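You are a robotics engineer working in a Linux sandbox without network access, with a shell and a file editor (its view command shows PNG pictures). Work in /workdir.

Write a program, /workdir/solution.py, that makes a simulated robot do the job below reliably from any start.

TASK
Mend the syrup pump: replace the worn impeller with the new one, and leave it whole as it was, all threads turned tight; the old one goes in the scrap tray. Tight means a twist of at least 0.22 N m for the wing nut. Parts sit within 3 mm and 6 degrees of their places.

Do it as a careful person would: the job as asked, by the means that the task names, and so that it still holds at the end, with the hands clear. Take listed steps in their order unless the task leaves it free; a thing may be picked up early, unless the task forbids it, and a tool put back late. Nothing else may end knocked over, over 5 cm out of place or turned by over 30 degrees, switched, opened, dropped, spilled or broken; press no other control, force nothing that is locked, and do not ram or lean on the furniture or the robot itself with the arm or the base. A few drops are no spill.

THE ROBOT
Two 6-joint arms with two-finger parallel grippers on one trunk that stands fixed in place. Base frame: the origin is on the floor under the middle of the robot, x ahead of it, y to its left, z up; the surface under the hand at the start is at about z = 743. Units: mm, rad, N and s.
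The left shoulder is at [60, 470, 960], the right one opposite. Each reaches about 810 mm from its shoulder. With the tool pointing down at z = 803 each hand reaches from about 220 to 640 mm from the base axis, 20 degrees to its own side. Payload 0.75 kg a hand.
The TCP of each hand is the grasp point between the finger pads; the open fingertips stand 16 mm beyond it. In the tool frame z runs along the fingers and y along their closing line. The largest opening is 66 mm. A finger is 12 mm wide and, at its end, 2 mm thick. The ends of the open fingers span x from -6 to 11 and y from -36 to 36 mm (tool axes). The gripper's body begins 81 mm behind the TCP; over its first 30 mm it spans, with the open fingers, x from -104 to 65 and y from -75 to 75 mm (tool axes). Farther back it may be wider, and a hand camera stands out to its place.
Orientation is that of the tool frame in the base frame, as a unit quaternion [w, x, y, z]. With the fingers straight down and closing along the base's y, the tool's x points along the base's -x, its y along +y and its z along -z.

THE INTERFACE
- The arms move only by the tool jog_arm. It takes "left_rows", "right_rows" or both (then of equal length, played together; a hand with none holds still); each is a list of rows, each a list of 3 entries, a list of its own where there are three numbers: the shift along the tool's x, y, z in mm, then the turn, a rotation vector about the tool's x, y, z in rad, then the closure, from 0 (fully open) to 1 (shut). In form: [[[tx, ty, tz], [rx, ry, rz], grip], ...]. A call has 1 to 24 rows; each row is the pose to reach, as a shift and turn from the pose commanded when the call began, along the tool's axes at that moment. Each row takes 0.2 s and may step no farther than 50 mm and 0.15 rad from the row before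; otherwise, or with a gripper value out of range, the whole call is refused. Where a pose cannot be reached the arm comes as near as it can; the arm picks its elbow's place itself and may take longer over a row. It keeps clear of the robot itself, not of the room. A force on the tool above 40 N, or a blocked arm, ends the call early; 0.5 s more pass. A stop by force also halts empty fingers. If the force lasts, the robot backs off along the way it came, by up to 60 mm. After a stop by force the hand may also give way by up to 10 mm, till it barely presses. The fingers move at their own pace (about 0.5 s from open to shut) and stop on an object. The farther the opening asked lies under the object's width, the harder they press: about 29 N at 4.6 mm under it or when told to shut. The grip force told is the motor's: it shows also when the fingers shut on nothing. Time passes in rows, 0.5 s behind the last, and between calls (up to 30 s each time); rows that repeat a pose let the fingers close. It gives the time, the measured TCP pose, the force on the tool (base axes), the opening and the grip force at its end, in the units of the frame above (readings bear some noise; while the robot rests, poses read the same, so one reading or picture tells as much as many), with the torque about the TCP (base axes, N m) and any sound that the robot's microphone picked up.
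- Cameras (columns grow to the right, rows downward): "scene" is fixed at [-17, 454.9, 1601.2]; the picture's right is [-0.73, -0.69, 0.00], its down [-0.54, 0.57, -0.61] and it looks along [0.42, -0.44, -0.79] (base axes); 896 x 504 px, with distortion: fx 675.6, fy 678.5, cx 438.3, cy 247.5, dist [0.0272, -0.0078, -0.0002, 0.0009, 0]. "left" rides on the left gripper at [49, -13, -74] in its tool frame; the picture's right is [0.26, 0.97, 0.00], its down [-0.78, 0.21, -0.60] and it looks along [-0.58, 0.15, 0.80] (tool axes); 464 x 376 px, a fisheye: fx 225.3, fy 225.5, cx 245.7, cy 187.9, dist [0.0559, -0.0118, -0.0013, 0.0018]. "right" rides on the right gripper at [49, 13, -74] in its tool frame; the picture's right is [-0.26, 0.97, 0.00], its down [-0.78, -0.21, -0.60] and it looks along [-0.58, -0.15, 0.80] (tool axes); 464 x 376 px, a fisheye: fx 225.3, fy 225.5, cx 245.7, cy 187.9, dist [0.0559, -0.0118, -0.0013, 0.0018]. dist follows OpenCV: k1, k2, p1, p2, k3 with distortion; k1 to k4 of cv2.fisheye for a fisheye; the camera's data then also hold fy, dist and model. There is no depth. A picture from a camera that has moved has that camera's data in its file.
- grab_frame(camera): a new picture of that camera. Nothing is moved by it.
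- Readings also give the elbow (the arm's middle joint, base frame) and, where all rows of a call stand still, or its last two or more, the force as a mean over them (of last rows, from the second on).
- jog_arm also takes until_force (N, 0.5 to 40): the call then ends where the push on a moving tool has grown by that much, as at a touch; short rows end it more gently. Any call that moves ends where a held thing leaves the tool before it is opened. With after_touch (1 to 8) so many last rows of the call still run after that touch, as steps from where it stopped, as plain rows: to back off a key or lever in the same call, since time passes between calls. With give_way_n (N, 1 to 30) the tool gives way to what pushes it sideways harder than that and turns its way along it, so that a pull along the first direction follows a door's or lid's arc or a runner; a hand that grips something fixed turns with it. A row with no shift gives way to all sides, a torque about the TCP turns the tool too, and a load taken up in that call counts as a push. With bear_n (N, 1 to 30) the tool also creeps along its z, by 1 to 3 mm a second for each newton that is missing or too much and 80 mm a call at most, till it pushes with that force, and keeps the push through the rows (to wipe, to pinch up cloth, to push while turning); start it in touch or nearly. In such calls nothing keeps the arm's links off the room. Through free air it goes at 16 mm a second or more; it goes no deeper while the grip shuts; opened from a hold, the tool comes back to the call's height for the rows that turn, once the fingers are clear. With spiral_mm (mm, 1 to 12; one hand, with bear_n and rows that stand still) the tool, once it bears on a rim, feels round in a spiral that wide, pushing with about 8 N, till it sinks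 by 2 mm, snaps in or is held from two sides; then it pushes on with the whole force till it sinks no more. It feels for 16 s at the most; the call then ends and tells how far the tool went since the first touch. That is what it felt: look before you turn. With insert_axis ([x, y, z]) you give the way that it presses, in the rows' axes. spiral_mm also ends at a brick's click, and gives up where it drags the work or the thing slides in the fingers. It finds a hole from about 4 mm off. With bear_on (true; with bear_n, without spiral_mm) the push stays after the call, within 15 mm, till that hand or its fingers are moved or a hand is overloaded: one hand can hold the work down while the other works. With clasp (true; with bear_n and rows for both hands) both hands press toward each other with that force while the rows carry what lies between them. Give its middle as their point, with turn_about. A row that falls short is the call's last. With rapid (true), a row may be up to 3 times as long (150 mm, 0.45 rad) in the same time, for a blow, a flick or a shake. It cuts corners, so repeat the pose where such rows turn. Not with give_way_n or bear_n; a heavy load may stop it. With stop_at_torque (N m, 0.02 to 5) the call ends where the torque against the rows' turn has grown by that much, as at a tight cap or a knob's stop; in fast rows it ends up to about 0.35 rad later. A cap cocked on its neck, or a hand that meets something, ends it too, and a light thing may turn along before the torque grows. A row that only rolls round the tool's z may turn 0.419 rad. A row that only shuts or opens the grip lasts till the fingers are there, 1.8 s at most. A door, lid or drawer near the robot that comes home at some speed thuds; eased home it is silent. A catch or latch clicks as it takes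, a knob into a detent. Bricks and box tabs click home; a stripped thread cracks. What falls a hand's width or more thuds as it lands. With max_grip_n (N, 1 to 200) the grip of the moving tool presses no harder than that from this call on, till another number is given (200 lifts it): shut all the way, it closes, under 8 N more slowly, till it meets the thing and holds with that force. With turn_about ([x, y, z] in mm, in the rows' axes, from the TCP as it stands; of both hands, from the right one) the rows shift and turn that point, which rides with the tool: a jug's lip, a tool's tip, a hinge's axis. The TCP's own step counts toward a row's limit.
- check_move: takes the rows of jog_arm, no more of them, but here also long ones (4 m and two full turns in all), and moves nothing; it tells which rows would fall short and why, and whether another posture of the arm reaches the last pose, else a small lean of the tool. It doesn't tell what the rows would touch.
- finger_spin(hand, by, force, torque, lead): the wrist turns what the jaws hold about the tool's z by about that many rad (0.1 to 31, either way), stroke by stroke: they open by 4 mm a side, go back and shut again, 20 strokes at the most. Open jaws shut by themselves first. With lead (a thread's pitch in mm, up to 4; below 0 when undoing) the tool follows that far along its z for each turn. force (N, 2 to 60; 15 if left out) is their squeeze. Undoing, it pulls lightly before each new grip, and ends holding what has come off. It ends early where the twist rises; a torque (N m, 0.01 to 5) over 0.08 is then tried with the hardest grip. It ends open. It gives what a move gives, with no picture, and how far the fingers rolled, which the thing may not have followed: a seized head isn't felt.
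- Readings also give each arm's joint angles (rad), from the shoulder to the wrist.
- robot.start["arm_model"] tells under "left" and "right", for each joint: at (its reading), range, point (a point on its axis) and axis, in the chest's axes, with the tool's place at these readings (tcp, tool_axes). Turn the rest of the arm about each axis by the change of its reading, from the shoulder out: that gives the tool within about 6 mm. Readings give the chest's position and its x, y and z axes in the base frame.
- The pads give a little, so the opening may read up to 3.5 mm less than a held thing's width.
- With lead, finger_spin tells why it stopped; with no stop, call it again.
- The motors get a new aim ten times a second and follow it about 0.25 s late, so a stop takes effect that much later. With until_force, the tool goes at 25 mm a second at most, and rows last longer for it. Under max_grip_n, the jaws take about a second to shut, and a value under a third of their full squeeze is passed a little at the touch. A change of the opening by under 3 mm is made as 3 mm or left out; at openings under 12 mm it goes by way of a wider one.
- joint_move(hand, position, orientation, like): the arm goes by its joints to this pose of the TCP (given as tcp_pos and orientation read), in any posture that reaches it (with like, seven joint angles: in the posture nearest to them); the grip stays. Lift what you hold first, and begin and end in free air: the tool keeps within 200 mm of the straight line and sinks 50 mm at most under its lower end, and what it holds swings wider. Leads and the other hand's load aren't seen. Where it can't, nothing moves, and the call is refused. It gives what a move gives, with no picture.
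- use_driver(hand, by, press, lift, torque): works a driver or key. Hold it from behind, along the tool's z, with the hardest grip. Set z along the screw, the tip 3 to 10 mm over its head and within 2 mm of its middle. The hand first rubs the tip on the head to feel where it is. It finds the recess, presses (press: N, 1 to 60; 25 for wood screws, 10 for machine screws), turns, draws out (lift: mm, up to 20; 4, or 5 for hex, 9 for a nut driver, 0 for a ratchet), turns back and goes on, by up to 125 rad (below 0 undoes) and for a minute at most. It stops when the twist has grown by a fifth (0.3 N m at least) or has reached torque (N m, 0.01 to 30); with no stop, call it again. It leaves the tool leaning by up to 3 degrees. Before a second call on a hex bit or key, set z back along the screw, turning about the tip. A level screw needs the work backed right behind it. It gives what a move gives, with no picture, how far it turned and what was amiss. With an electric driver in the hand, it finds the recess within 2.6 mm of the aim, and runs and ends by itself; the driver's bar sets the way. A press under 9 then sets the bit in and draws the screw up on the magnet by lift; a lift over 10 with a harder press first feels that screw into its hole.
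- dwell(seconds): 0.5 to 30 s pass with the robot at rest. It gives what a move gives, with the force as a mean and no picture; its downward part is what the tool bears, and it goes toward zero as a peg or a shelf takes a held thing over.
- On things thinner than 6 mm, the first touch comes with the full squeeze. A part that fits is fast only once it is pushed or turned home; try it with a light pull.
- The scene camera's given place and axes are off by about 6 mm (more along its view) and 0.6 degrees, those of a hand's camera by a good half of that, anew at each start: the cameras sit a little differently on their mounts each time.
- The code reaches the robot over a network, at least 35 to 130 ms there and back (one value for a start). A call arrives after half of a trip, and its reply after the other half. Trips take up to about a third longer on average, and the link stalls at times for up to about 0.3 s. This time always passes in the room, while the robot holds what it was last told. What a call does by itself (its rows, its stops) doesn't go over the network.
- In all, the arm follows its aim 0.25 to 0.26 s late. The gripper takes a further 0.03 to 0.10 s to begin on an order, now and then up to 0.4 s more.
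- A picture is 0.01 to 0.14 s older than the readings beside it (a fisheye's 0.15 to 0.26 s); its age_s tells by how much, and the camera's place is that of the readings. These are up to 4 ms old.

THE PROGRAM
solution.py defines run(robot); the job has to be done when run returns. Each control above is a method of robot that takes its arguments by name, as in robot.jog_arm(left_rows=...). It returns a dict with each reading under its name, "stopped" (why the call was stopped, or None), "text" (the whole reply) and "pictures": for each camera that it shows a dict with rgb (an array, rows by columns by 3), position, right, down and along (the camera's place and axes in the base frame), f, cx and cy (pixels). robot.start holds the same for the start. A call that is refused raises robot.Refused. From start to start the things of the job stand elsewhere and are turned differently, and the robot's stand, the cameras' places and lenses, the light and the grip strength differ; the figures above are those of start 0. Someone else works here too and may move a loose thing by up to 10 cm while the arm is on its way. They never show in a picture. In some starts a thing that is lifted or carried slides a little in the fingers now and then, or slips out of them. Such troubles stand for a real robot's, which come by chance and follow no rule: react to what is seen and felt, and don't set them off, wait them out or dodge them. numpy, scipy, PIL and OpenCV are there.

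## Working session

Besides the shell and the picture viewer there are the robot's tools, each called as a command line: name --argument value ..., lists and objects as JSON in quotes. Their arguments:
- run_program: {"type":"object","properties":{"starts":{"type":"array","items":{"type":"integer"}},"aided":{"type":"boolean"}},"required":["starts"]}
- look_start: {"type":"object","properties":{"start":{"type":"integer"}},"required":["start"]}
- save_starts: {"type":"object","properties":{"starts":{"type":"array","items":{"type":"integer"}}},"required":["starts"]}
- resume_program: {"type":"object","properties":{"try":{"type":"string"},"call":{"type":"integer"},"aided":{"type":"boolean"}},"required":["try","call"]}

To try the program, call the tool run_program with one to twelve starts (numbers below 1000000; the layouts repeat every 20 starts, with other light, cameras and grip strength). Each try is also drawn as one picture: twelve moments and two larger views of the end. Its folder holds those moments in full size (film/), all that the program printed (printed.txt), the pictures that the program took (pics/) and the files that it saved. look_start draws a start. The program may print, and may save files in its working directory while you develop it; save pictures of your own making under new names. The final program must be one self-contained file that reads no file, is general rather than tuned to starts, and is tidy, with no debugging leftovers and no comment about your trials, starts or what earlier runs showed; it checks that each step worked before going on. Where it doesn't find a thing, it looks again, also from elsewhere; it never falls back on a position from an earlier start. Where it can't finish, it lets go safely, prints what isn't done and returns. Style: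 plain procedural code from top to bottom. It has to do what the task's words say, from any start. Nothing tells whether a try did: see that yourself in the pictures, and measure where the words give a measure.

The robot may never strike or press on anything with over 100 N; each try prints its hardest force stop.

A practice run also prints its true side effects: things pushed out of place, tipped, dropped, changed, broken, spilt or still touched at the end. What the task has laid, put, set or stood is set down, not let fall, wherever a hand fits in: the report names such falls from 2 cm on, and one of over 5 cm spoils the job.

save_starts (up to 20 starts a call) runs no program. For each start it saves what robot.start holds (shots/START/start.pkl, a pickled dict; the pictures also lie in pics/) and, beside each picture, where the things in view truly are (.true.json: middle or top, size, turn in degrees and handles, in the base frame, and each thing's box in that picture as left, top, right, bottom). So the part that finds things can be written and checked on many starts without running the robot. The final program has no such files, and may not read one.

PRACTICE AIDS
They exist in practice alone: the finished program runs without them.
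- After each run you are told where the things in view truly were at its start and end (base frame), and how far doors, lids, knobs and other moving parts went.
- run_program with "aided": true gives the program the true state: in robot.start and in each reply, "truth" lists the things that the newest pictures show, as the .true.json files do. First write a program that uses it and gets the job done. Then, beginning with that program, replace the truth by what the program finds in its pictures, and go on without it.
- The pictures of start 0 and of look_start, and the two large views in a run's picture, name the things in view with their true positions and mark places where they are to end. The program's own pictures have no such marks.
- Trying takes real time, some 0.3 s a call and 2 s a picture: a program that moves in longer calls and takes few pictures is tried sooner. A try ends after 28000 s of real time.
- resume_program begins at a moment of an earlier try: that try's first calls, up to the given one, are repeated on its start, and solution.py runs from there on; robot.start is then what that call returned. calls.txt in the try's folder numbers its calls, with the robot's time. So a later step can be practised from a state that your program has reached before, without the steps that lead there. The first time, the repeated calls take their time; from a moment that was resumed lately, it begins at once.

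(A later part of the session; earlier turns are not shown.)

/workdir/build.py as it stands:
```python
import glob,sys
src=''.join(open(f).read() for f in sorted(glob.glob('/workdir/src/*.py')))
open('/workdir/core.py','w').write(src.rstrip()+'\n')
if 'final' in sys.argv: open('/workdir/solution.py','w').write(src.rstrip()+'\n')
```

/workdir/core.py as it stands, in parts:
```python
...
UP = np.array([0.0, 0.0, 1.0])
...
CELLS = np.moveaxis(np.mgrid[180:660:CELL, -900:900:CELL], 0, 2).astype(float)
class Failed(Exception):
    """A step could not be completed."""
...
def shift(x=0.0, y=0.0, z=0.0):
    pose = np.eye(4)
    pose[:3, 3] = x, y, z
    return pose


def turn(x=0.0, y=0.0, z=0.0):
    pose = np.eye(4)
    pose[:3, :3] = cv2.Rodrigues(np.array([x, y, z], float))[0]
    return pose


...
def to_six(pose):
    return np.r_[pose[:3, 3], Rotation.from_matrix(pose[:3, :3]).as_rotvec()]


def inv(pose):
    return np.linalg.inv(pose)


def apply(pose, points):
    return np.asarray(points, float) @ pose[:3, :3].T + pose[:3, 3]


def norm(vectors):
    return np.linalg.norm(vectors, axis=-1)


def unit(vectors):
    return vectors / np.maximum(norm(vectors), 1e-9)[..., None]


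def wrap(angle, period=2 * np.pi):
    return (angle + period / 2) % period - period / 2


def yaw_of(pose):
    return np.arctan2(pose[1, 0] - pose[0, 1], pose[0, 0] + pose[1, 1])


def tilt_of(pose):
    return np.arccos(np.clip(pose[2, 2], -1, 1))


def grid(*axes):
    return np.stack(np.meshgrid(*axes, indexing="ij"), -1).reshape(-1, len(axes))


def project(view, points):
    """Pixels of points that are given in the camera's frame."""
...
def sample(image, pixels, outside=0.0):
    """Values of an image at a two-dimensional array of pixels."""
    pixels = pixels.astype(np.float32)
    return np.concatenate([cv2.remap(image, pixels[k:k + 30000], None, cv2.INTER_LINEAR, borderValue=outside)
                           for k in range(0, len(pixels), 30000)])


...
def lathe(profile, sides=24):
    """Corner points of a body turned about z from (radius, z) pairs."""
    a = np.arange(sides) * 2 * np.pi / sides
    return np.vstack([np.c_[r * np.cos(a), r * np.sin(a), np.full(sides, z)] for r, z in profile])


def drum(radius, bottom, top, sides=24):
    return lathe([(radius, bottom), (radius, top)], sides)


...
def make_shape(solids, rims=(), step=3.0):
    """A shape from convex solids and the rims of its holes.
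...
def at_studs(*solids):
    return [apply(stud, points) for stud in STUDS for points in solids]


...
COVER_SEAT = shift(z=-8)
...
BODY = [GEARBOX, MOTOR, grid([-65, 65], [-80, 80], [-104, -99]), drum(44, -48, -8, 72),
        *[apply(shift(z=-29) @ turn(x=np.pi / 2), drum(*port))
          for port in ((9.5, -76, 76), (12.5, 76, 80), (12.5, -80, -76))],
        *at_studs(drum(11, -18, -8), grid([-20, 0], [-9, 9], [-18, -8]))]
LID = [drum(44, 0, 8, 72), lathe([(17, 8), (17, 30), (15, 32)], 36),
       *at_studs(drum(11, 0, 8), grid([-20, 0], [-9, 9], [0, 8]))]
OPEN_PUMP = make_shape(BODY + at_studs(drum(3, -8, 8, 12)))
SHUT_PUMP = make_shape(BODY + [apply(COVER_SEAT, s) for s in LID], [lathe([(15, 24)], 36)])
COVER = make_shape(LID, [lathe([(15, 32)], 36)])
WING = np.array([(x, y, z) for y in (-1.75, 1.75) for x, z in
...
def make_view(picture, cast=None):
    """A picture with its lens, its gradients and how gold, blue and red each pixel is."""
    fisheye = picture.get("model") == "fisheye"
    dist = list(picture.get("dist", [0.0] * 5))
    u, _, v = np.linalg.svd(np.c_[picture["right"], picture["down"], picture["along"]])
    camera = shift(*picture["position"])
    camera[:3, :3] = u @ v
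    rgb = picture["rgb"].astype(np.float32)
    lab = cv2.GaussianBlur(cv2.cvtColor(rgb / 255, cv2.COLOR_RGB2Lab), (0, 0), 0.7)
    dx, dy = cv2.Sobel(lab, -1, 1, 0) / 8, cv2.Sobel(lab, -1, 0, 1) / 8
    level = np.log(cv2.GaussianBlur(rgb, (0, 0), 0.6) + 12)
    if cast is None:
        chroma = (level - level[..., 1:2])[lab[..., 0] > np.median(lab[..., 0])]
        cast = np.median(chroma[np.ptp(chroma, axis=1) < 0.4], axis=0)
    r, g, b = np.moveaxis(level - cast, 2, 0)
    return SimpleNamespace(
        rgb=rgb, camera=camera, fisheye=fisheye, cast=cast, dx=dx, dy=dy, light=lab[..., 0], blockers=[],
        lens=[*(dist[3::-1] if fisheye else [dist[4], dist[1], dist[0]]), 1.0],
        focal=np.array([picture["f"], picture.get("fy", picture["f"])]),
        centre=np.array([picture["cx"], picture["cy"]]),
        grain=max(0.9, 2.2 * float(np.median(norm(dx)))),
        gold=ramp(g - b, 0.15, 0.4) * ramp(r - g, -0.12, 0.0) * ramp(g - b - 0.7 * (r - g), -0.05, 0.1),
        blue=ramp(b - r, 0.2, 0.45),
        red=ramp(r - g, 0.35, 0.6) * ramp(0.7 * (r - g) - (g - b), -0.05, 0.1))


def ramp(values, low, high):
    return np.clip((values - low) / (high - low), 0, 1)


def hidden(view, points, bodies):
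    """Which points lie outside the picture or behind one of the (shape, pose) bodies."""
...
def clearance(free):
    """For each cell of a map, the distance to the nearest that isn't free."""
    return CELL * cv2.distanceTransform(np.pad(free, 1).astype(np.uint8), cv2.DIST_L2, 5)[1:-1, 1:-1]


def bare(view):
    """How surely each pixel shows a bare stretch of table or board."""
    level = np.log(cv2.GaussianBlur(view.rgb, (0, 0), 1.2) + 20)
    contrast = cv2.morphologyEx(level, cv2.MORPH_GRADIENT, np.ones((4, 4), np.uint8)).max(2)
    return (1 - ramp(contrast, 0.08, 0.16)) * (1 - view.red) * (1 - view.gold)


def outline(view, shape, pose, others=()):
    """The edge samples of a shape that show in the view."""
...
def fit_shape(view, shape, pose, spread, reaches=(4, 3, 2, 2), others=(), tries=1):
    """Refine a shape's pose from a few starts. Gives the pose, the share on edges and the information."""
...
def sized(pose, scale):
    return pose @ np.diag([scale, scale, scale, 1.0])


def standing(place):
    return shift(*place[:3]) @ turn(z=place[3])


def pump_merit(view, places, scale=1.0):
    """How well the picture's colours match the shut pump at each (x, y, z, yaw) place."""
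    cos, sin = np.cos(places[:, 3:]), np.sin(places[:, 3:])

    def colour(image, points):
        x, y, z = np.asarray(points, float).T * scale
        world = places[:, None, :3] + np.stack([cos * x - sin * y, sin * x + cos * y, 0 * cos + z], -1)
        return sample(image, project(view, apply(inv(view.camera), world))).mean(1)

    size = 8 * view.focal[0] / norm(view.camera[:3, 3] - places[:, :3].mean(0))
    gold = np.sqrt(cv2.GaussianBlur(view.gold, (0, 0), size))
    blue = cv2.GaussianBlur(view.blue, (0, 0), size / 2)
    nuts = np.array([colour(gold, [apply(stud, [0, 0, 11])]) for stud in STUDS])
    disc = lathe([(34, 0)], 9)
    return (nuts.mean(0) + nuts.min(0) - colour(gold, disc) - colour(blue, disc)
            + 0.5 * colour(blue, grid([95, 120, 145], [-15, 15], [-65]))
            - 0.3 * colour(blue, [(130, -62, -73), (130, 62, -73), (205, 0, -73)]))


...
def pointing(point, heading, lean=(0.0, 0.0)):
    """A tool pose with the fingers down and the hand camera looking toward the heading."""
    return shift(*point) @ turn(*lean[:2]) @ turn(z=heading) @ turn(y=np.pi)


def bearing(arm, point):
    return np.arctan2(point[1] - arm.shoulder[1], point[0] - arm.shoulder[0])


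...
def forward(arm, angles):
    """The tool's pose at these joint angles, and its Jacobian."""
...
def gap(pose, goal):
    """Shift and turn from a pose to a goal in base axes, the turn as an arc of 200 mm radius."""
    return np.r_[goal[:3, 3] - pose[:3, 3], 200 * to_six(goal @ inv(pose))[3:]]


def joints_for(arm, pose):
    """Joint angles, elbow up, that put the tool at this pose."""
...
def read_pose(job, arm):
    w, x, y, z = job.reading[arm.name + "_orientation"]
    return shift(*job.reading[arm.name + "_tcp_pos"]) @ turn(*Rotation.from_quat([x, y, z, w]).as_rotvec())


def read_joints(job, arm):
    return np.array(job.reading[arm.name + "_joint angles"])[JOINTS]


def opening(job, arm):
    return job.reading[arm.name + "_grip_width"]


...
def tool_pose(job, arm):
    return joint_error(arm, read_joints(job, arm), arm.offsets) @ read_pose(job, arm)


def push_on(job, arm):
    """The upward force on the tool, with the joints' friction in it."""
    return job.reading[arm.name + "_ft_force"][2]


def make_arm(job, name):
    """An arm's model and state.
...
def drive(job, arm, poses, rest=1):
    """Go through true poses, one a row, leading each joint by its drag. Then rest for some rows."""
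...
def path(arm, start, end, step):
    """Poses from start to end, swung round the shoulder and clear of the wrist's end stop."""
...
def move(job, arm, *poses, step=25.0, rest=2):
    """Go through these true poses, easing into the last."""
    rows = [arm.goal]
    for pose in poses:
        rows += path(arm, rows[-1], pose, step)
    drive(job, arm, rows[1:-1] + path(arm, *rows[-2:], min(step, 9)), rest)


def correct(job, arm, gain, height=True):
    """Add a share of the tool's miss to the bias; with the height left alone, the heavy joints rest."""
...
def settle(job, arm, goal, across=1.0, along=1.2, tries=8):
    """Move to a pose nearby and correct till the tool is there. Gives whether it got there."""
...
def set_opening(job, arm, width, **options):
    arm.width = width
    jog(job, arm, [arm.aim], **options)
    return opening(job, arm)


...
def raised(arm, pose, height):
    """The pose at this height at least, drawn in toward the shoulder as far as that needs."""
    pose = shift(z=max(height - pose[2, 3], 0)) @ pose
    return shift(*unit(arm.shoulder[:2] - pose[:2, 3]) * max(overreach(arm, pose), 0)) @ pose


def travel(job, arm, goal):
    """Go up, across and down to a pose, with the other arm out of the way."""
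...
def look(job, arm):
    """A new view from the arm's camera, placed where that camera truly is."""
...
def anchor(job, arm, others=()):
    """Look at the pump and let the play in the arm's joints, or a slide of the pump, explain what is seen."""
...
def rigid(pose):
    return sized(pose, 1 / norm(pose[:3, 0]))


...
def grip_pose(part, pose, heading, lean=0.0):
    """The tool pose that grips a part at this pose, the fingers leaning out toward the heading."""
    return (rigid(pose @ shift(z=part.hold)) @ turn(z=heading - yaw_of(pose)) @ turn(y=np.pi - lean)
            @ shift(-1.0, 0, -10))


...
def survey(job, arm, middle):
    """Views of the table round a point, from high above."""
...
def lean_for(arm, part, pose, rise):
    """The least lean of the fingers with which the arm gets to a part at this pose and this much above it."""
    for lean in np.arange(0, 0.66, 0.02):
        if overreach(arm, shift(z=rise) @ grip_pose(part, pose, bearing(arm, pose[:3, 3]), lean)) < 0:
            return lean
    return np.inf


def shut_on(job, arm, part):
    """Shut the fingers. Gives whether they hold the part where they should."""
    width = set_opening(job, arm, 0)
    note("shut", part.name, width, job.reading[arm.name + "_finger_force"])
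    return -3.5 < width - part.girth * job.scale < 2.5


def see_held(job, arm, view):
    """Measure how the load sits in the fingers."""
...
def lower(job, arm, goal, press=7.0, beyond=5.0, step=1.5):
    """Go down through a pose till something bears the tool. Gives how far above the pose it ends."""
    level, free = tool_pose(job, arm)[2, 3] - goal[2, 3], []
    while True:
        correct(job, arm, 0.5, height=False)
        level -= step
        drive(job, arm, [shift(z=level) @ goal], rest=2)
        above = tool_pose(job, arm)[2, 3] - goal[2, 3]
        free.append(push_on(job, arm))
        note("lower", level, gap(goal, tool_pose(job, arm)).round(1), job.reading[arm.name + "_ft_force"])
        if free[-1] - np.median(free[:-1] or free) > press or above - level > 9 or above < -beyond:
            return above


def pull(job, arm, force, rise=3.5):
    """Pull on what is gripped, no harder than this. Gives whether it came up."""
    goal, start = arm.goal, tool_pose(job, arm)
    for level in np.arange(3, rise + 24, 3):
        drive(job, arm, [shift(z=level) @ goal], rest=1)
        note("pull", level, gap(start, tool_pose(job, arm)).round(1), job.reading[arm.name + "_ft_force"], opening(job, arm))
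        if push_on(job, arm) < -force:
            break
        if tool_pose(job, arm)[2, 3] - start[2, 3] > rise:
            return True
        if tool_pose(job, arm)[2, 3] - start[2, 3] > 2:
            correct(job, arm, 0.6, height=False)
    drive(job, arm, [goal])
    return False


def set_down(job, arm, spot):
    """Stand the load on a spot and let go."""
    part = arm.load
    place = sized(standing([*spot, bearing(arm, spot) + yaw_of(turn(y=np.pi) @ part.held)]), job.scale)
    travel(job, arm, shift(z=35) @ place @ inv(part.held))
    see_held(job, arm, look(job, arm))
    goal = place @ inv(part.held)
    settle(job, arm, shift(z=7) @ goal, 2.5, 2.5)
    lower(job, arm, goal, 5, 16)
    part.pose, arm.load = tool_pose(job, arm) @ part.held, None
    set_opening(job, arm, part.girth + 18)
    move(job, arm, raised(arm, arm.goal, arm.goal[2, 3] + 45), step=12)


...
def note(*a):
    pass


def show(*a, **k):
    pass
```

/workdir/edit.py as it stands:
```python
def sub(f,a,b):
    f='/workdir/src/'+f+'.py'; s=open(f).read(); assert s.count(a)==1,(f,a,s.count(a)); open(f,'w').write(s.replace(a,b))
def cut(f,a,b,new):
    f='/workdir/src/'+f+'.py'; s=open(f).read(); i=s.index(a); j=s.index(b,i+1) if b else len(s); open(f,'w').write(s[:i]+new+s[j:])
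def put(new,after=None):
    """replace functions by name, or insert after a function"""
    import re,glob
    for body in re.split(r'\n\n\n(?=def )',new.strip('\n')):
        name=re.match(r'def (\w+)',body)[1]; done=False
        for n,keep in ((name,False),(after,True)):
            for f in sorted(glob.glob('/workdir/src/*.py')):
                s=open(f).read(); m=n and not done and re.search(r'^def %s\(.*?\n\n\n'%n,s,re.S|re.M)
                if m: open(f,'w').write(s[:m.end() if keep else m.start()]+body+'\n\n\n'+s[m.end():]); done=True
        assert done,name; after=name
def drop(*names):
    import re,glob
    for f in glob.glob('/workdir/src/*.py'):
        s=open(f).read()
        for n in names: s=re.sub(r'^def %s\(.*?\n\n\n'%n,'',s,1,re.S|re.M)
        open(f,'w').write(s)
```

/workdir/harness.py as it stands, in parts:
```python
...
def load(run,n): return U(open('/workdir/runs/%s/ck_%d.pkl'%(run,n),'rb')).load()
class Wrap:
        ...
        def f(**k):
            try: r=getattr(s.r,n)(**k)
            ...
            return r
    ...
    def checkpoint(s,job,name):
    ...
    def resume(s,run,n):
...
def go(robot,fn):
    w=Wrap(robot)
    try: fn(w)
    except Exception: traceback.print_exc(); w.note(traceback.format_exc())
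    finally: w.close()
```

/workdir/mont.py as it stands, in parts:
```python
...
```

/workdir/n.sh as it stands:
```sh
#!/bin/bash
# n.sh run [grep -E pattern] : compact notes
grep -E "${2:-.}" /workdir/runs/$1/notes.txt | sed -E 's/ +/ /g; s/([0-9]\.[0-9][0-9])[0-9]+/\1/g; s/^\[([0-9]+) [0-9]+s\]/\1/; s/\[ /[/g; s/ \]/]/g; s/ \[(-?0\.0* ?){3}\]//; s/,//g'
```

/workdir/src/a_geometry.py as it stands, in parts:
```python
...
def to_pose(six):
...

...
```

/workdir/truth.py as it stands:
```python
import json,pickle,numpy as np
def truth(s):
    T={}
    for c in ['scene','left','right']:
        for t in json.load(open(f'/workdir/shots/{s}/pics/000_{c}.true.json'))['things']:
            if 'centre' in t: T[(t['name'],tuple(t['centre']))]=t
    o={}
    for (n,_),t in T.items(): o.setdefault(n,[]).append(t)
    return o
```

View /workdir/tmp/a.png

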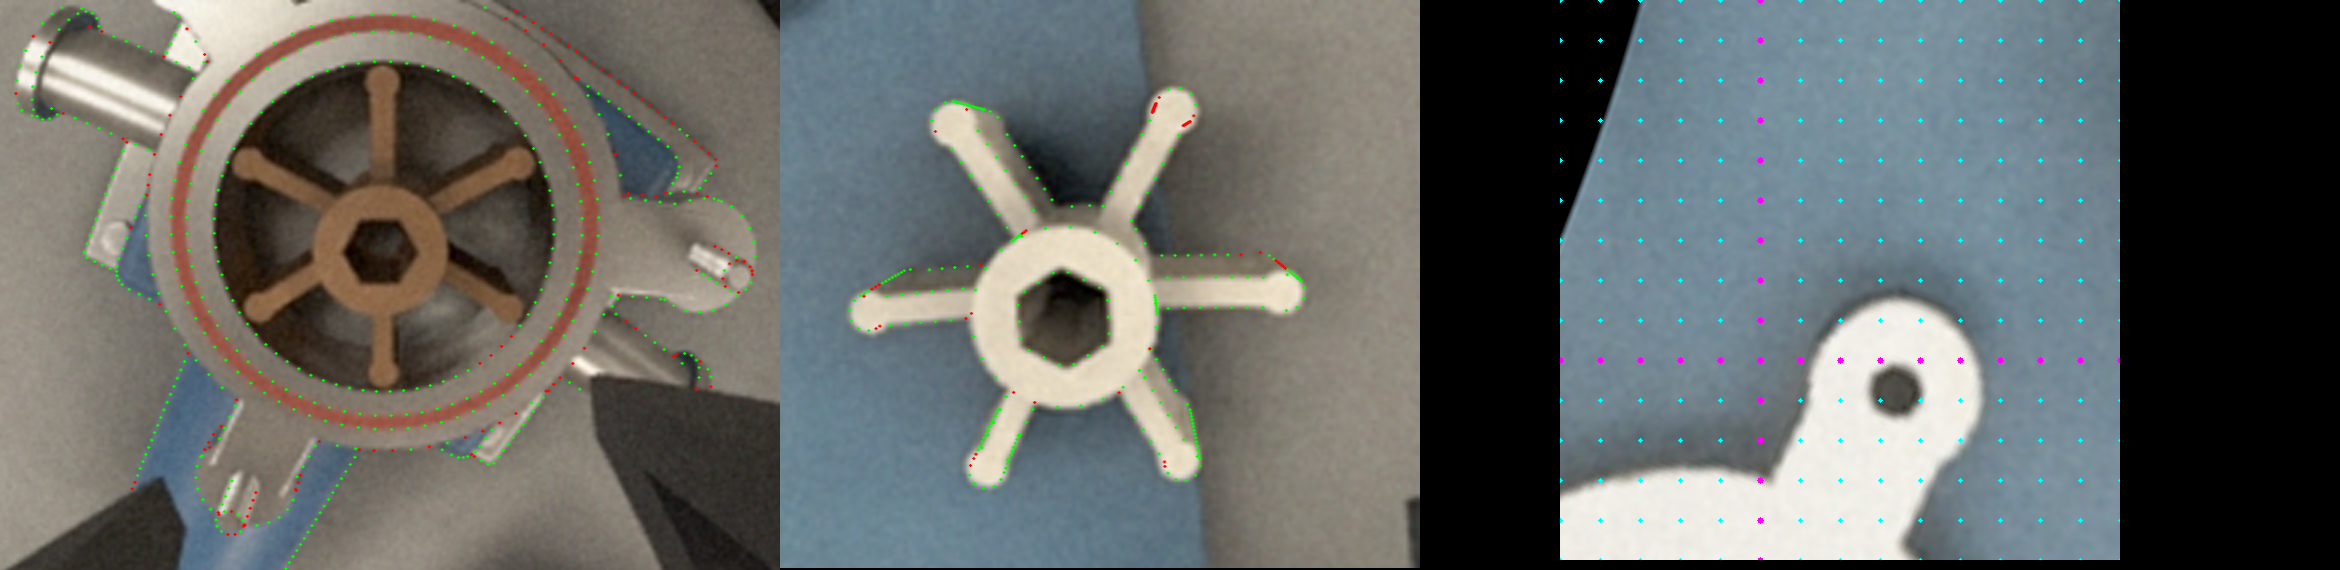

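```bash
cd /workdir && python3 - <<'E'
from edit import *
cut('b_shapes',"OPEN_PUMP =","SHUT_PUMP =","OPEN_PUMP = make_shape(BODY + at_studs(drum(3, -8, 8, 12)), [lathe([(r, -8)], 72) for r in (30.9, 36, 39)])\n")
cut('b_shapes',"COVER = make","WING =",'''COVER = make_shape(LID, [lathe([(15, 32)], 36), *at_studs(lathe([(3.4, 8)], 12))], 2.5)
VANE = [grid([5, 27.5], [-2, 2], [0, 27.4]), drum(2.5, 0, 27.4, 10) + [27.5, 0, 0]]
IMPELLER = make_shape([drum(10.5, 0, 44.5), *[apply(turn(z=k * np.pi / 3), s) for k in range(6) for s in VANE]],
                      [apply(turn(z=np.pi / 6), lathe([(5.8, 44.5)], 6))], 2.0)
''')
sub('c_vision',"        blue=ramp","        brown=ramp(r - b, 0.25, 0.45),\n        blue=ramp")
sub('c_vision',"how gold, blue and red","how gold, brown, blue and red")
put('''
def edge_merit(view, shape, pose, points):
    """How well the picture's edges match a shape at this pose about the origin, shifted to each point."""
    above = SimpleNamespace(**{**vars(view), "camera": pointing([0, 0, 300], 0.0), "blockers": []})
    edges = outline(above, shape, pose)
    edges = edges[abs(edges[:, 3:6] @ pose[2, :3]) < 0.7]
    edges = edges[::len(edges) // 70 + 1]
    local = apply(inv(view.camera), points[:, None] + apply(pose, edges[:, :3])).astype(np.float32)
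    pixels = project(view, local)
    along = unit(project(view, local + edges[:, 3:6] @ (inv(view.camera) @ pose)[:3, :3].T) - pixels)
    xx, yy, xy = ((a * b).sum(2) for a, b in ((view.dx, view.dx), (view.dy, view.dy), (view.dx, view.dy)))
    field = np.dstack([yy - xx, -2 * xy]) / (xx + yy + 3 * view.grain ** 2)[..., None]
    seen = sample(cv2.GaussianBlur(field, (0, 0), 0.8), pixels)
    u, v = along[..., 0], along[..., 1]
    return (seen[..., 0] * (u * u - v * v) + seen[..., 1] * 2 * u * v).mean(1)
''','pump_merit')
put('''
def make_part(name, shape, hold, girth, period, seat=None, depth=0.0):
    """A part that is gripped at height hold, where it is girth wide, and that looks the same every period.

    seat is its place in the pump's frame, into which it slides by depth; pose is where it was last seen.
    """
    return SimpleNamespace(name=name, shape=shape, hold=hold, girth=girth, period=period, seat=seat, depth=depth,
                           seated=seat is not None, pose=None, held=None)


def see_part(job, view, part):
    """Update a part's pose from a close view. Gives whether it is still about there."""
    if part.seated:
        part.pose = job.pump @ part.seat
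        return True
    tilt = 0.004 if tilt_of(rigid(part.pose)) < 0.06 else 0.04
    start = part.pose if tilt > 0.01 else sized(standing([*part.pose[:3, 3], yaw_of(part.pose)]), job.scale)
    pose, share, _ = fit_shape(view, part.shape, start, [2.5, 2.5, 3, tilt, tilt, 0.08], (8, 6, 4, 3, 2), tries=16)
    note("see", part.name, share, to_six(inv(part.pose) @ pose))
    show(view, [(part.shape, pose)])
    if share > 0.42:
        part.pose = pose
    return share > 0.42


def spot_part(job, view, part):
    """Search a view from high above for a loose part. Gives its likely poses with their shares."""
    sign = {"wing nut": view.gold, "worn impeller": view.brown * (1 - bare(view)),
            "new impeller": (1 - view.brown) * (1 - bare(view)), "cover": cv2.dilate(1 - bare(view), np.ones((25, 25)))}
    points = CELLS[norm(CELLS - view.camera[:2, 3]) < 230]
    points = np.c_[points, np.full(len(points), job.table + 4)]
    tops = points + part.hold * UP
    keep = sample(cv2.blur(sign[part.name], (9, 9)), project(view, apply(inv(view.camera), tops))[:, None])[:, 0] > 0.3
    keep &= ~hidden(view, tops, [(job.shape, job.pump)])
    for other in job.parts:
        if other is not part and other.pose is not None and not other.seated:
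            keep &= norm(points[:, :2] - other.pose[:2, 3]) > 20
    points, found = points[keep], []
    poses = [sized(turn(z=yaw), job.scale) for yaw in np.linspace(0, part.period, 16, endpoint=False)]
    merit = np.array([edge_merit(view, part.shape, pose, points) for pose in poses]) if keep.any() else np.zeros(1)
    while len(found) < 4 and merit.max() > 0.1:
        k, j = np.unravel_index(merit.argmax(), merit.shape)
        note("merit", merit.max(), points[j])
        merit[:, norm(points - points[j]) < 8] = 0
        tilt = 0.12 if part.shape is IMPELLER else 0.02
        found.append(fit_shape(view, part.shape, shift(*points[j]) @ poses[k], [2, 2, 3, tilt, tilt, 0.08], tries=10)[:2])
    return found


def stations(job, near):
    """Places from which to survey the table, the nearest first, each with its arm."""
    places = [near[:2] + step for step in ([0, 0], [0, -200], [0, 200], [110, 0], [-110, 0], [0, -400], [0, 400])]
    return [(job.arms[int(y < 0)], [np.clip(x, 340, 480), y]) for x, y in places if abs(y) < 820]


def find_part(job, part):
    """Search the table for a loose part, outward from where it was last."""
    for arm, middle in stations(job, part.pose[:3, 3]):
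        found = [fit for view in survey(job, arm, middle) for fit in spot_part(job, view, part)]
        pose, share = max(found, key=lambda fit: fit[1], default=(None, 0))
        note("find", part.name, [(f[0][:3, 3].round(), round(f[1], 2)) for f in found])
        if share > 0.5:
            turned = yaw_of(pose) - yaw_of(part.pose)
            part.pose = pose @ turn(z=wrap(turned, part.period) - turned)
            return
    raise Failed("the %s is nowhere to be seen" % part.name)


def tray_middle(job):
    """The middle of the scrap tray's floor on the map, or None."""
    room = clearance(cv2.morphologyEx(job.ground[..., 2], cv2.MORPH_CLOSE, np.ones((7, 7))) > 0.25)
    note("tray", room.max(), CELLS[room > room.max() - 12].mean(0))
    return np.r_[CELLS[room > room.max() - 12].mean(0), job.table + 4] if room.max() > 42 else None


def find_tray(job):
    for arm, middle in stations(job, job.pump[:2, 3] + [90, 280]):
        survey(job, arm, middle)
        if tray_middle(job) is not None:
            return tray_middle(job)
    raise Failed("the scrap tray is nowhere to be seen")
''')
put('''
def pick_up(job, arm, part, aside=0.0, lean=0.0):
    """Grip a part, with the hand turned this far aside from it, and lift it clear."""
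    for attempt in range(5):
        arm.width = part.girth + 26
        ahead = bearing(arm, part.pose[:3, 3])
        heading = ahead + wrap(yaw_of(part.pose) + aside - ahead, 2 * np.pi if part.shape is COVER else part.period)
        slant = max(lean, lean_for(arm, part, part.pose, 12 + part.depth * part.seated))
        if slant > 1:
            raise Failed("the %s is out of reach" % part.name)
        grip = inv(part.pose) @ grip_pose(part, part.pose, heading, slant)
        travel(job, arm, shift(z=50) @ part.pose @ grip)
        for above, near in ((8, 2.0), (0, 0.9)):
            if not see_part(job, (anchor if part.seated else look)(job, arm), part):
                find_part(job, part)
                break
            settle(job, arm, shift(z=above) @ part.pose @ grip, near, 1.3 * near)
        else:
            if shut_on(job, arm, part):
                arm.load, part.held = part, inv(grip)
                if part.seated and not pull(job, arm, 34, part.depth + 3):
                    raise Failed("the %s doesn't come out" % part.name)
                part.seated = False
                move(job, arm, raised(arm, arm.goal, arm.goal[2, 3] + 30), step=12)
                return
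            set_opening(job, arm, part.girth + 26)
    raise Failed("the fingers don't get hold of the " + part.name)


def let_go(job, arm):
    part = arm.load
    part.pose, arm.load = tool_pose(job, arm) @ part.held, None
    set_opening(job, arm, part.girth + 18)
    move(job, arm, raised(arm, arm.goal, arm.goal[2, 3] + 50), step=12)


def hover(job, arm, seat, above):
    """Bring the load exactly over its seat in the pump."""
    part = arm.load
    for extra, near in ((3, 0.9), (0, 0.4)):
        see_held(job, arm, anchor(job, arm))
        settle(job, arm, job.pump @ shift(z=above + extra) @ seat @ inv(part.held), near, 1.0, 10)
''','pull')
cut('f_work',"    lower(job, arm, goal, 5, 16)","\n\n\n","    lower(job, arm, goal, 5, 16)\n    let_go(job, arm)")
E
python3 build.py; cat > solution.py <<'E'
import sys; sys.path.insert(0,'/workdir')
import harness,pickle
from core import *
def main(w):
    job=w.resume('010_start9',379); L,R=job.arms
    for n in job.nuts: n.seat=n.stud; n.seated=False; n.name='wing nut'; n.depth=8
    c=job.cover; c.seat=COVER_SEAT; c.depth=16; c.seated=False; c.period=2*np.pi/3
    job.worn=o=make_part('worn impeller',IMPELLER,37.5,21,np.pi/3,shift(z=-36)@turn(z=np.pi/2),28); o.pose=job.pump@o.seat
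    job.new=n=make_part('new impeller',IMPELLER,37.5,21,np.pi/3,None,28); n.seat=o.seat; n.pose=shift(400,-430,job.table)
    job.parts=[*job.nuts,c,o,n]
    t=find_tray(job); t[:2]+=15*unit(R.shoulder[:2]-t[:2]); lean=lean_for(R,o,shift(*t),30); w.note('lean',lean,lean_for(L,o,o.pose,40))
    pick_up(job,R,o,bearing(R,o.pose[:3,3])-yaw_of(o.pose),lean)
    set_down(job,R,t); see_part(job,look(job,R),o)
    p=job.pump[:3,3]; b=bearing(R,p); R.width=66
    for h,z,back in ((0,30,20),(0,20,-30)):
        travel(job,R,pointing(p+[-back*np.cos(b+h),-back*np.sin(b+h),z+15],b+h)); v=anchor(job,R); w.show(v,[(OPEN_PUMP,job.pump)])
    find_part(job,n); pick_up(job,R,n,b-yaw_of(job.pump@n.seat))
    travel(job,R,job.pump@shift(z=50)@n.seat@inv(n.held))
    w.checkpoint(job,'new held')
    hover(job,R,n.seat,30)
    w.note(lower(job,R,job.pump@n.seat@inv(n.held),6,2,2)); see_held(job,R,anchor(job,R))
def run(robot): harness.go(robot,main)
E
```

```text
(no output)
```

resume_program --try "010_start9" --call 379 --aided true

```text
start 9: the program ran to its end; ended at 646 s after 33 calls; force stops 1, the hardest at 47 N; side effects: ip worn is still touched; picture: runs/011_start9/film.png
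truly, at the start (base frame, mm): syrup pump middle [389.0, -125.0, 796.0], turned -85.0 degrees; new impeller middle [457.0, -437.0, 770.0], turned 17.0 degrees; pump cover middle [354.0, -129.0, 854.0], turned -85.0 degrees; wing nut middle [401.0, -124.0, 857.0], turned -150.0 degrees; wing nut middle [304.0, -80.0, 857.0], turned 43.0 degrees; wing nut middle [314.0, -186.0, 857.0], turned 94.0 degrees; scrap tray top [488.0, 65.0, 743.0], turned -99.0 degrees; scrap tray middle [488.0, 65.0, 752.0], turned -99.0 degrees; drip insert middle [378.0, 310.0, 752.0], turned -86.0 degrees; spares board middle [406.0, -523.0, 743.0], turned -97.0 degrees; pump leaflet middle [744.0, -302.0, 878.0], turned -87.0 degrees
truly, at the end (base frame, mm): syrup pump middle [389.0, -125.0, 796.0], turned -85.0 degrees; new impeller middle [457.0, -437.0, 770.0], turned 17.0 degrees; pump cover middle [370.0, -538.0, 764.0], turned -149.0 degrees; wing nut middle [344.0, -417.0, 758.0], turned 8.0 degrees; wing nut middle [459.0, -294.0, 750.0], turned 1.0 degrees; worn impeller middle [341.0, -128.0, 850.0], turned -85.0 degrees; scrap tray top [488.0, 65.0, 743.0], turned -99.0 degrees; scrap tray middle [488.0, 65.0, 752.0], turned -99.0 degrees; drip insert middle [378.0, 310.0, 752.0], turned -86.0 degrees; spares board middle [406.0, -523.0, 743.0], turned -97.0 degrees; pump leaflet middle [744.0, -302.0, 878.0], turned -87.0 degrees
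Traceback (most recent call last):
  File "/workdir/harness.py", line 45, in go
    try: fn(w)
         ~~^^^
  File "solution.py", line 12, in main
    pick_up(job,R,o,bearing(R,o.pose[:3,3])-yaw_of(o.pose),lean)
    ~~~~~~~^^^^^^^^^^^^^^^^^^^^^^^^^^^^^^^^^^^^^^^^^^^^^^^^^^^^^
  File "/workdir/core.py", line 984, in pick_up
    if part.seated and not pull(job, arm, 34, part.depth + 3):
                           ~~~~^^^^^^^^^^^^^^^^^^^^^^^^^^^^^^
  File "/workdir/core.py", line 961, in pull
    drive(job, arm, [goal])
    ~~~~~^^^^^^^^^^^^^^^^^^
  File "/workdir/core.py", line 508, in drive
    jog(job, arm, aims + aims[-1:] * rest)
    ~~~^^^^^^^^^^^^^^^^^^^^^^^^^^^^^^^^^^^
  File "/workdir/core.py", line 493, in jog
    raise Stopped(stopped)
core.Stopped: stopped in row 3 (right hand): the force on the tool passed its limit at 47 N (the readings are from after the stop); the commanded pose is now the measured one
```

```bash
cd /workdir && sed -i "s/except Exception: traceback.print_exc(); /except Exception as e: print('EXC',repr(e)[:200]); /" harness.py; ./n.sh 011_start9 "^\[" | cut -c1-120
```

```text
385 tray 63.00 [487.54 54.74]
385 tray 63.00 [487.54 54.74]
385 lean 0.36 0.42
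389 anchor 0.73 [0. -0. 2. -1. -2. -2.]
390 settle 1 [-1.5 0. -0.6 -0.3 0. -0.4]
391 anchor 0.70 [1. -1. 2. -4. -2. 0.]
392 settle 1 [0. 0.9 0.3 0.7 -0.7 -0.9]
393 shut worn impeller 19.70 32.50
394 pull 3 [-0.1 0. 0.2 -0.1 -0.5 -0.6] [-1.4 -1.8 -10.0] 19.70
395 pull 6 [-0.3 -0.1 0.5 -1.2 -0.2 -0.8] [0.4 -0.5 -13.1] 19.70
396 pull 9 [-0.1 -0.2 3.6 -1.6 -0.4 -0.9] [0.2 0.6 -8.6] 19.70
397 pull 12 [-0.1 -0.3 3.9 -1.3 0.2 0.5] [3.6 2.2 -12.0] 19.70
398 pull 15 [-0. -0.3 5.2 -1.7 0.8 0.8] [2.2 2.9 -17.5] 19.70
399 pull 18 [0.2 -0.5 5.2 -1.4 1.9 1.] [5.2 5.7 -15.8] 19.70
400 pull 21 [0.1 -0.5 5.5 -1.7 1.8 0.1] [5.7 5.3 -20.5] 19.70
401 pull 24 [-0.2 -0.5 9.3 -1.7 1.7 0.5] [4.6 4.0 -20.0] 19.70
402 pull 27 [-0.1 -0.4 11.2 -2.3 1.8 0.3] [8.2 6.9 -18.5] 19.70
403 pull 30 [-0.2 -0.5 11.4 -2.9 2. 0.1] [5.5 4.9 -25.9] 19.70
404 pull 33 [-0.1 -0.6 11.8 -3.2 2.2 1.3] [5.0 5.4 -23.4] 19.70
405 pull 36 [-0. -0.5 14.9 -3.9 2.3 1.5] [6.2 4.6 -24.2] 19.70
406 pull 39 [-0. -0.6 15.3 -3.1 2.7 1.3] [5.8 3.6 -25.9] 19.70
407 pull 42 [0.2 -0.3 16.6 -3.6 3.4 -0.5] [9.4 7.4 -24.1] 19.70
408 pull 45 [0.2 -0.4 16.7 -3.6 3.4 -0.5] [7.9 5.8 -26.9] 19.70
409 pull 48 [-0. -0. 18.3 -5.1 3.9 0.5] [8.3 6.7 -24.9] 19.70
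410 pull 51 [0.2 -0. 18.9 -5.1 3.9 0.5] [8.1 6.2 -28.8] 19.70
411 pull 54 [0.4 0.1 19.8 -5.9 4.3 0.8] [9.1 7.3 -29.5] 19.70
412 >> jog_arm {'stopped': 'stopped in row 3 (right hand): the force on the tool passed its limit at 47 N (the readings 
412 Traceback (most recent call last):
```

```bash
cd /workdir && cat > leads.py <<'E'
from dbg import *
import harness
def leads(run,a,b,name='right',ck=None):
    L=pickle.load(open(f'runs/{run}/log.pkl','rb'))
    if ck: job=harness.load(*ck); arm=job.arms[name=='right']; n0=ck[1]
    else: job=SimpleNamespace(reading=L[0][2]); arm=make_arm(job,name); n0=0
    aim=arm.aim
    for i,(n,k,r) in enumerate(L[1:],n0+1):
        if name+'_rows' not in k: continue
        job.reading=r; row=k[name+'_rows'][-1]; aim=aim@to_pose(np.r_[row[0],row[1]])
        if r['stopped']: aim=read_pose(job,arm)
        if a<=i<=b:
            q=read_joints(job,arm); J=forward(arm,q)[1]; W=np.r_[np.array(r[name+'_ft_force'])/1000,np.array(r[name+'_ft_torque'])/200]
            print(i,(1000*q).astype(int),(1000*(joints_for(arm,aim)-q)).round().astype(int),(J.T@W).round(1),r[name+'_ft_torque'])
E
python3 -c "
from leads import *
leads('011_start9',392,411,ck=('010_start9',379))"
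```

```text
392 [ 860  246 2011   66  517  -35] [ 5  7  9  2 -9  7] [-0.1 -1.5 -1.2 -0.  -0.2 -0. ] [-0.17, 0.18, 0.06]
393 [ 862  246 2011   58  515  -19] [ 3  7  9 10 -7 -9] [ 0.3 -2.8 -1.7  0.1 -0.1  0. ] [-0.23, 0.18, -0.01]
394 [ 864  246 2011   52  517  -10] [  1 -26  -4  16   1 -18] [0.  4.2 3.5 0.  0.8 0. ] [0.39, -0.13, 0.04]
395 [ 866  246 2007   47  522   -5] [ -1 -32  -3  21   5 -23] [-0.3  5.3  3.6 -0.1  0.6  0. ] [0.32, -0.23, -0.05]
396 [ 866  241 2004   47  532   -5] [ -1 -33  -3  21   4 -23] [0.1 3.4 2.1 0.  0.2 0. ] [0.19, -0.18, -0.03]
397 [ 864  239 2004   56  534  -21] [ -2 -37  -7  24   9 -21] [-0.6  4.6  1.9 -0.2 -0.2 -0. ] [0.15, -0.25, -0.04]
398 [ 864  239 1998   58  545  -21] [ -3 -43  -4  26   4 -24] [ 0.   6.8  3.6 -0.1  0.1 -0. ] [0.3, -0.35, -0.04]
399 [ 860  239 1998   70  545  -37] [  1 -49  -8  15  11  -8] [-0.1  5.9  1.7 -0.2 -0.6 -0.1] [0.12, -0.26, 0.02]
400 [ 860  239 1997   66  550  -28] [  3 -55 -10  13  12  -9] [-0.5  7.9  3.1 -0.1 -0.3  0.1] [0.26, -0.16, -0.08]
401 [ 860  230 1993   65  562  -26] [  4 -52 -10  12   6 -10] [-0.5  7.7  3.5 -0.1 -0.2  0. ] [0.34, -0.27, -0.04]
402 [ 862  227 1988   59  571  -23] [  3 -55  -8  16   2 -11] [-0.9  7.   1.7 -0.2 -0.8  0.1] [0.09, -0.06, -0.09]
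403 [ 862  227 1986   59  576  -23] [  3 -60 -10  17   4 -12] [-0.6 10.2  4.9 -0.1 -0.   0.1] [0.36, -0.26, -0.11]
404 [ 862  227 1984   61  579  -31] [  3 -66 -12  17   6  -7] [-0.2  9.2  4.2 -0.2 -0.2 -0. ] [0.22, -0.33, -0.03]
405 [ 862  222 1979   61  592  -31] [  3 -67 -11  17  -1  -3] [-0.8  9.5  4.4 -0.3 -0.2 -0. ] [0.29, -0.27, -0.01]
406 [ 860  222 1979   68  593  -35] [  6 -72 -15  12   4   3] [-0.9 10.3  5.3 -0.5  0.1 -0.1] [0.2, -0.35, 0.02]
407 [ 860  222 1976   65  600  -24] [  7 -77 -17  12   2  -2] [-1.1  9.6  3.3 -0.3 -0.5  0. ] [-0.09, 0.09, 0.0]
408 [ 860  220 1976   65  600  -21] [  7 -80 -21  12   9  -8] [-1.1 10.6  4.6 -0.4 -0.3  0. ] [0.23, -0.21, -0.03]
409 [ 862  220 1965   61  616  -26] [  6 -86 -14  16  -1  -5] [-1.  10.   4.  -0.4 -0.4  0. ] [-0.06, -0.11, -0.05]
410 [ 862  220 1963   61  623  -26] [  5 -91 -17  17   0  -6] [-1.  11.3  5.  -0.4 -0.4 -0. ] [0.22, -0.32, -0.01]
411 [ 862  220 1958   61  630  -26] [  5 -96 -16  19   0  -7] [-1.1 11.6  4.7 -0.4 -0.6 -0. ] [0.21, -0.3, -0.04]
```

```bash
cd /workdir && python3 - <<'E'
from edit import *
put('''
def keep_on_line(job, arm):
    """Add the tool's miss to the bias, all but its miss in height."""
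    miss = gap(tool_pose(job, arm), arm.goal) * [0.6, 0.6, 0, 0.8, 0.8, 0.5]
    arm.bias += np.linalg.solve(forward(arm, read_joints(job, arm))[1], miss)
''','correct')
sub('f_work',"        correct(job, arm, 0.5, height=False)\n","        keep_on_line(job, arm)\n")
put('''
def pull(job, arm, force, rise=3.5):
    """Pull on what is gripped, no harder than this. Gives whether it came up."""
    goal, start = arm.goal, tool_pose(job, arm)
    for level in np.arange(3, rise + 2 * force, 3):
        drive(job, arm, [shift(z=level) @ goal], rest=1)
        risen = tool_pose(job, arm)[2, 3] - start[2, 3]
        note("pull", level, gap(start, tool_pose(job, arm)).round(1), job.reading[arm.name + "_ft_force"], opening(job, arm))
        if push_on(job, arm) < -force:
            break
        if risen > rise:
            return True
        if risen > 1 or level > 9:
            keep_on_line(job, arm)
    move(job, arm, shift(z=risen) @ goal, step=8, rest=0)
    return False
''')
E
python3 build.py
```

```text
(no output)
```

resume_program --try "010_start9" --call 379

```text
start 9: the program ran to its end; ended at 708 s after 74 calls; force stops 0; side effects: ip impeller is still touched; picture: runs/012_start9/film.png
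truly, at the start (base frame, mm): syrup pump middle [389.0, -125.0, 796.0], turned -85.0 degrees; new impeller middle [457.0, -437.0, 770.0], turned 17.0 degrees; pump cover middle [354.0, -129.0, 854.0], turned -85.0 degrees; wing nut middle [401.0, -124.0, 857.0], turned -150.0 degrees; wing nut middle [304.0, -80.0, 857.0], turned 43.0 degrees; wing nut middle [314.0, -186.0, 857.0], turned 94.0 degrees; scrap tray top [488.0, 65.0, 743.0], turned -99.0 degrees; scrap tray middle [488.0, 65.0, 752.0], turned -99.0 degrees; drip insert middle [378.0, 310.0, 752.0], turned -86.0 degrees; spares board middle [406.0, -523.0, 743.0], turned -97.0 degrees; pump leaflet middle [744.0, -302.0, 878.0], turned -87.0 degrees
truly, at the end (base frame, mm): syrup pump middle [389.0, -125.0, 796.0], turned -85.0 degrees; new impeller middle [340.0, -130.0, 855.0], turned 95.0 degrees; pump cover middle [370.0, -538.0, 764.0], turned -149.0 degrees; wing nut middle [344.0, -417.0, 758.0], turned 8.0 degrees; wing nut middle [459.0, -294.0, 750.0], turned 1.0 degrees; worn impeller middle [481.0, 46.0, 766.0], turned -84.0 degrees; scrap tray top [488.0, 66.0, 743.0], turned -99.0 degrees; scrap tray middle [488.0, 66.0, 752.0], turned -99.0 degrees; drip insert middle [378.0, 310.0, 752.0], turned -86.0 degrees; spares board middle [406.0, -523.0, 743.0], turned -97.0 degrees; pump leaflet middle [744.0, -302.0, 878.0], turned -87.0 degrees
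```

```bash
cd /workdir && ls && cat n.sh && cat solution.py
```

```text
__pycache__
build.py
core.py
dbg.py
edit.py
fit0.py
fit1.py
fit2.py
fit3.py
fit4.py
fit5.py
geo.py
harness.py
kin.py
leads.py
mont.py
n.sh
pics
plot.py
pm.py
refine.py
runs
servo.py
shots
solution.py
src
start0
summ.py
t1.py
t2.py
t3.py
t4.py
t5.py
t6.py
tmp
truth.py
zoom.py
#!/bin/bash
# n.sh run [grep -E pattern] : compact notes
grep -E "${2:-.}" /workdir/runs/$1/notes.txt | sed -E 's/ +/ /g; s/([0-9]\.[0-9][0-9])[0-9]+/\1/g; s/^\[([0-9]+) [0-9]+s\]/\1/; s/\[ /[/g; s/ \]/]/g; s/ \[(-?0\.0* ?){3}\]//; s/,//g'
import sys; sys.path.insert(0,'/workdir')
import harness,pickle
from core import *
def main(w):
    job=w.resume('010_start9',379); L,R=job.arms
    for n in job.nuts: n.seat=n.stud; n.seated=False; n.name='wing nut'; n.depth=8
    c=job.cover; c.seat=COVER_SEAT; c.depth=16; c.seated=False; c.period=2*np.pi/3
    job.worn=o=make_part('worn impeller',IMPELLER,37.5,21,np.pi/3,shift(z=-36)@turn(z=np.pi/2),28); o.pose=job.pump@o.seat
    job.new=n=make_part('new impeller',IMPELLER,37.5,21,np.pi/3,None,28); n.seat=o.seat; n.pose=shift(400,-430,job.table)
    job.parts=[*job.nuts,c,o,n]
    t=find_tray(job); t[:2]+=15*unit(R.shoulder[:2]-t[:2]); lean=lean_for(R,o,shift(*t),30); w.note('lean',lean,lean_for(L,o,o.pose,40))
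    pick_up(job,R,o,bearing(R,o.pose[:3,3])-yaw_of(o.pose),lean)
    set_down(job,R,t); see_part(job,look(job,R),o)
    p=job.pump[:3,3]; b=bearing(R,p); R.width=66
    for h,z,back in ((0,30,20),(0,20,-30)):
        travel(job,R,pointing(p+[-back*np.cos(b+h),-back*np.sin(b+h),z+15],b+h)); v=anchor(job,R); w.show(v,[(OPEN_PUMP,job.pump)])
    find_part(job,n); pick_up(job,R,n,b-yaw_of(job.pump@n.seat))
    travel(job,R,job.pump@shift(z=50)@n.seat@inv(n.held))
    w.checkpoint(job,'new held')
    hover(job,R,n.seat,30)
    w.note(lower(job,R,job.pump@n.seat@inv(n.held),6,2,2)); see_held(job,R,anchor(job,R))
def run(robot): harness.go(robot,main)
```

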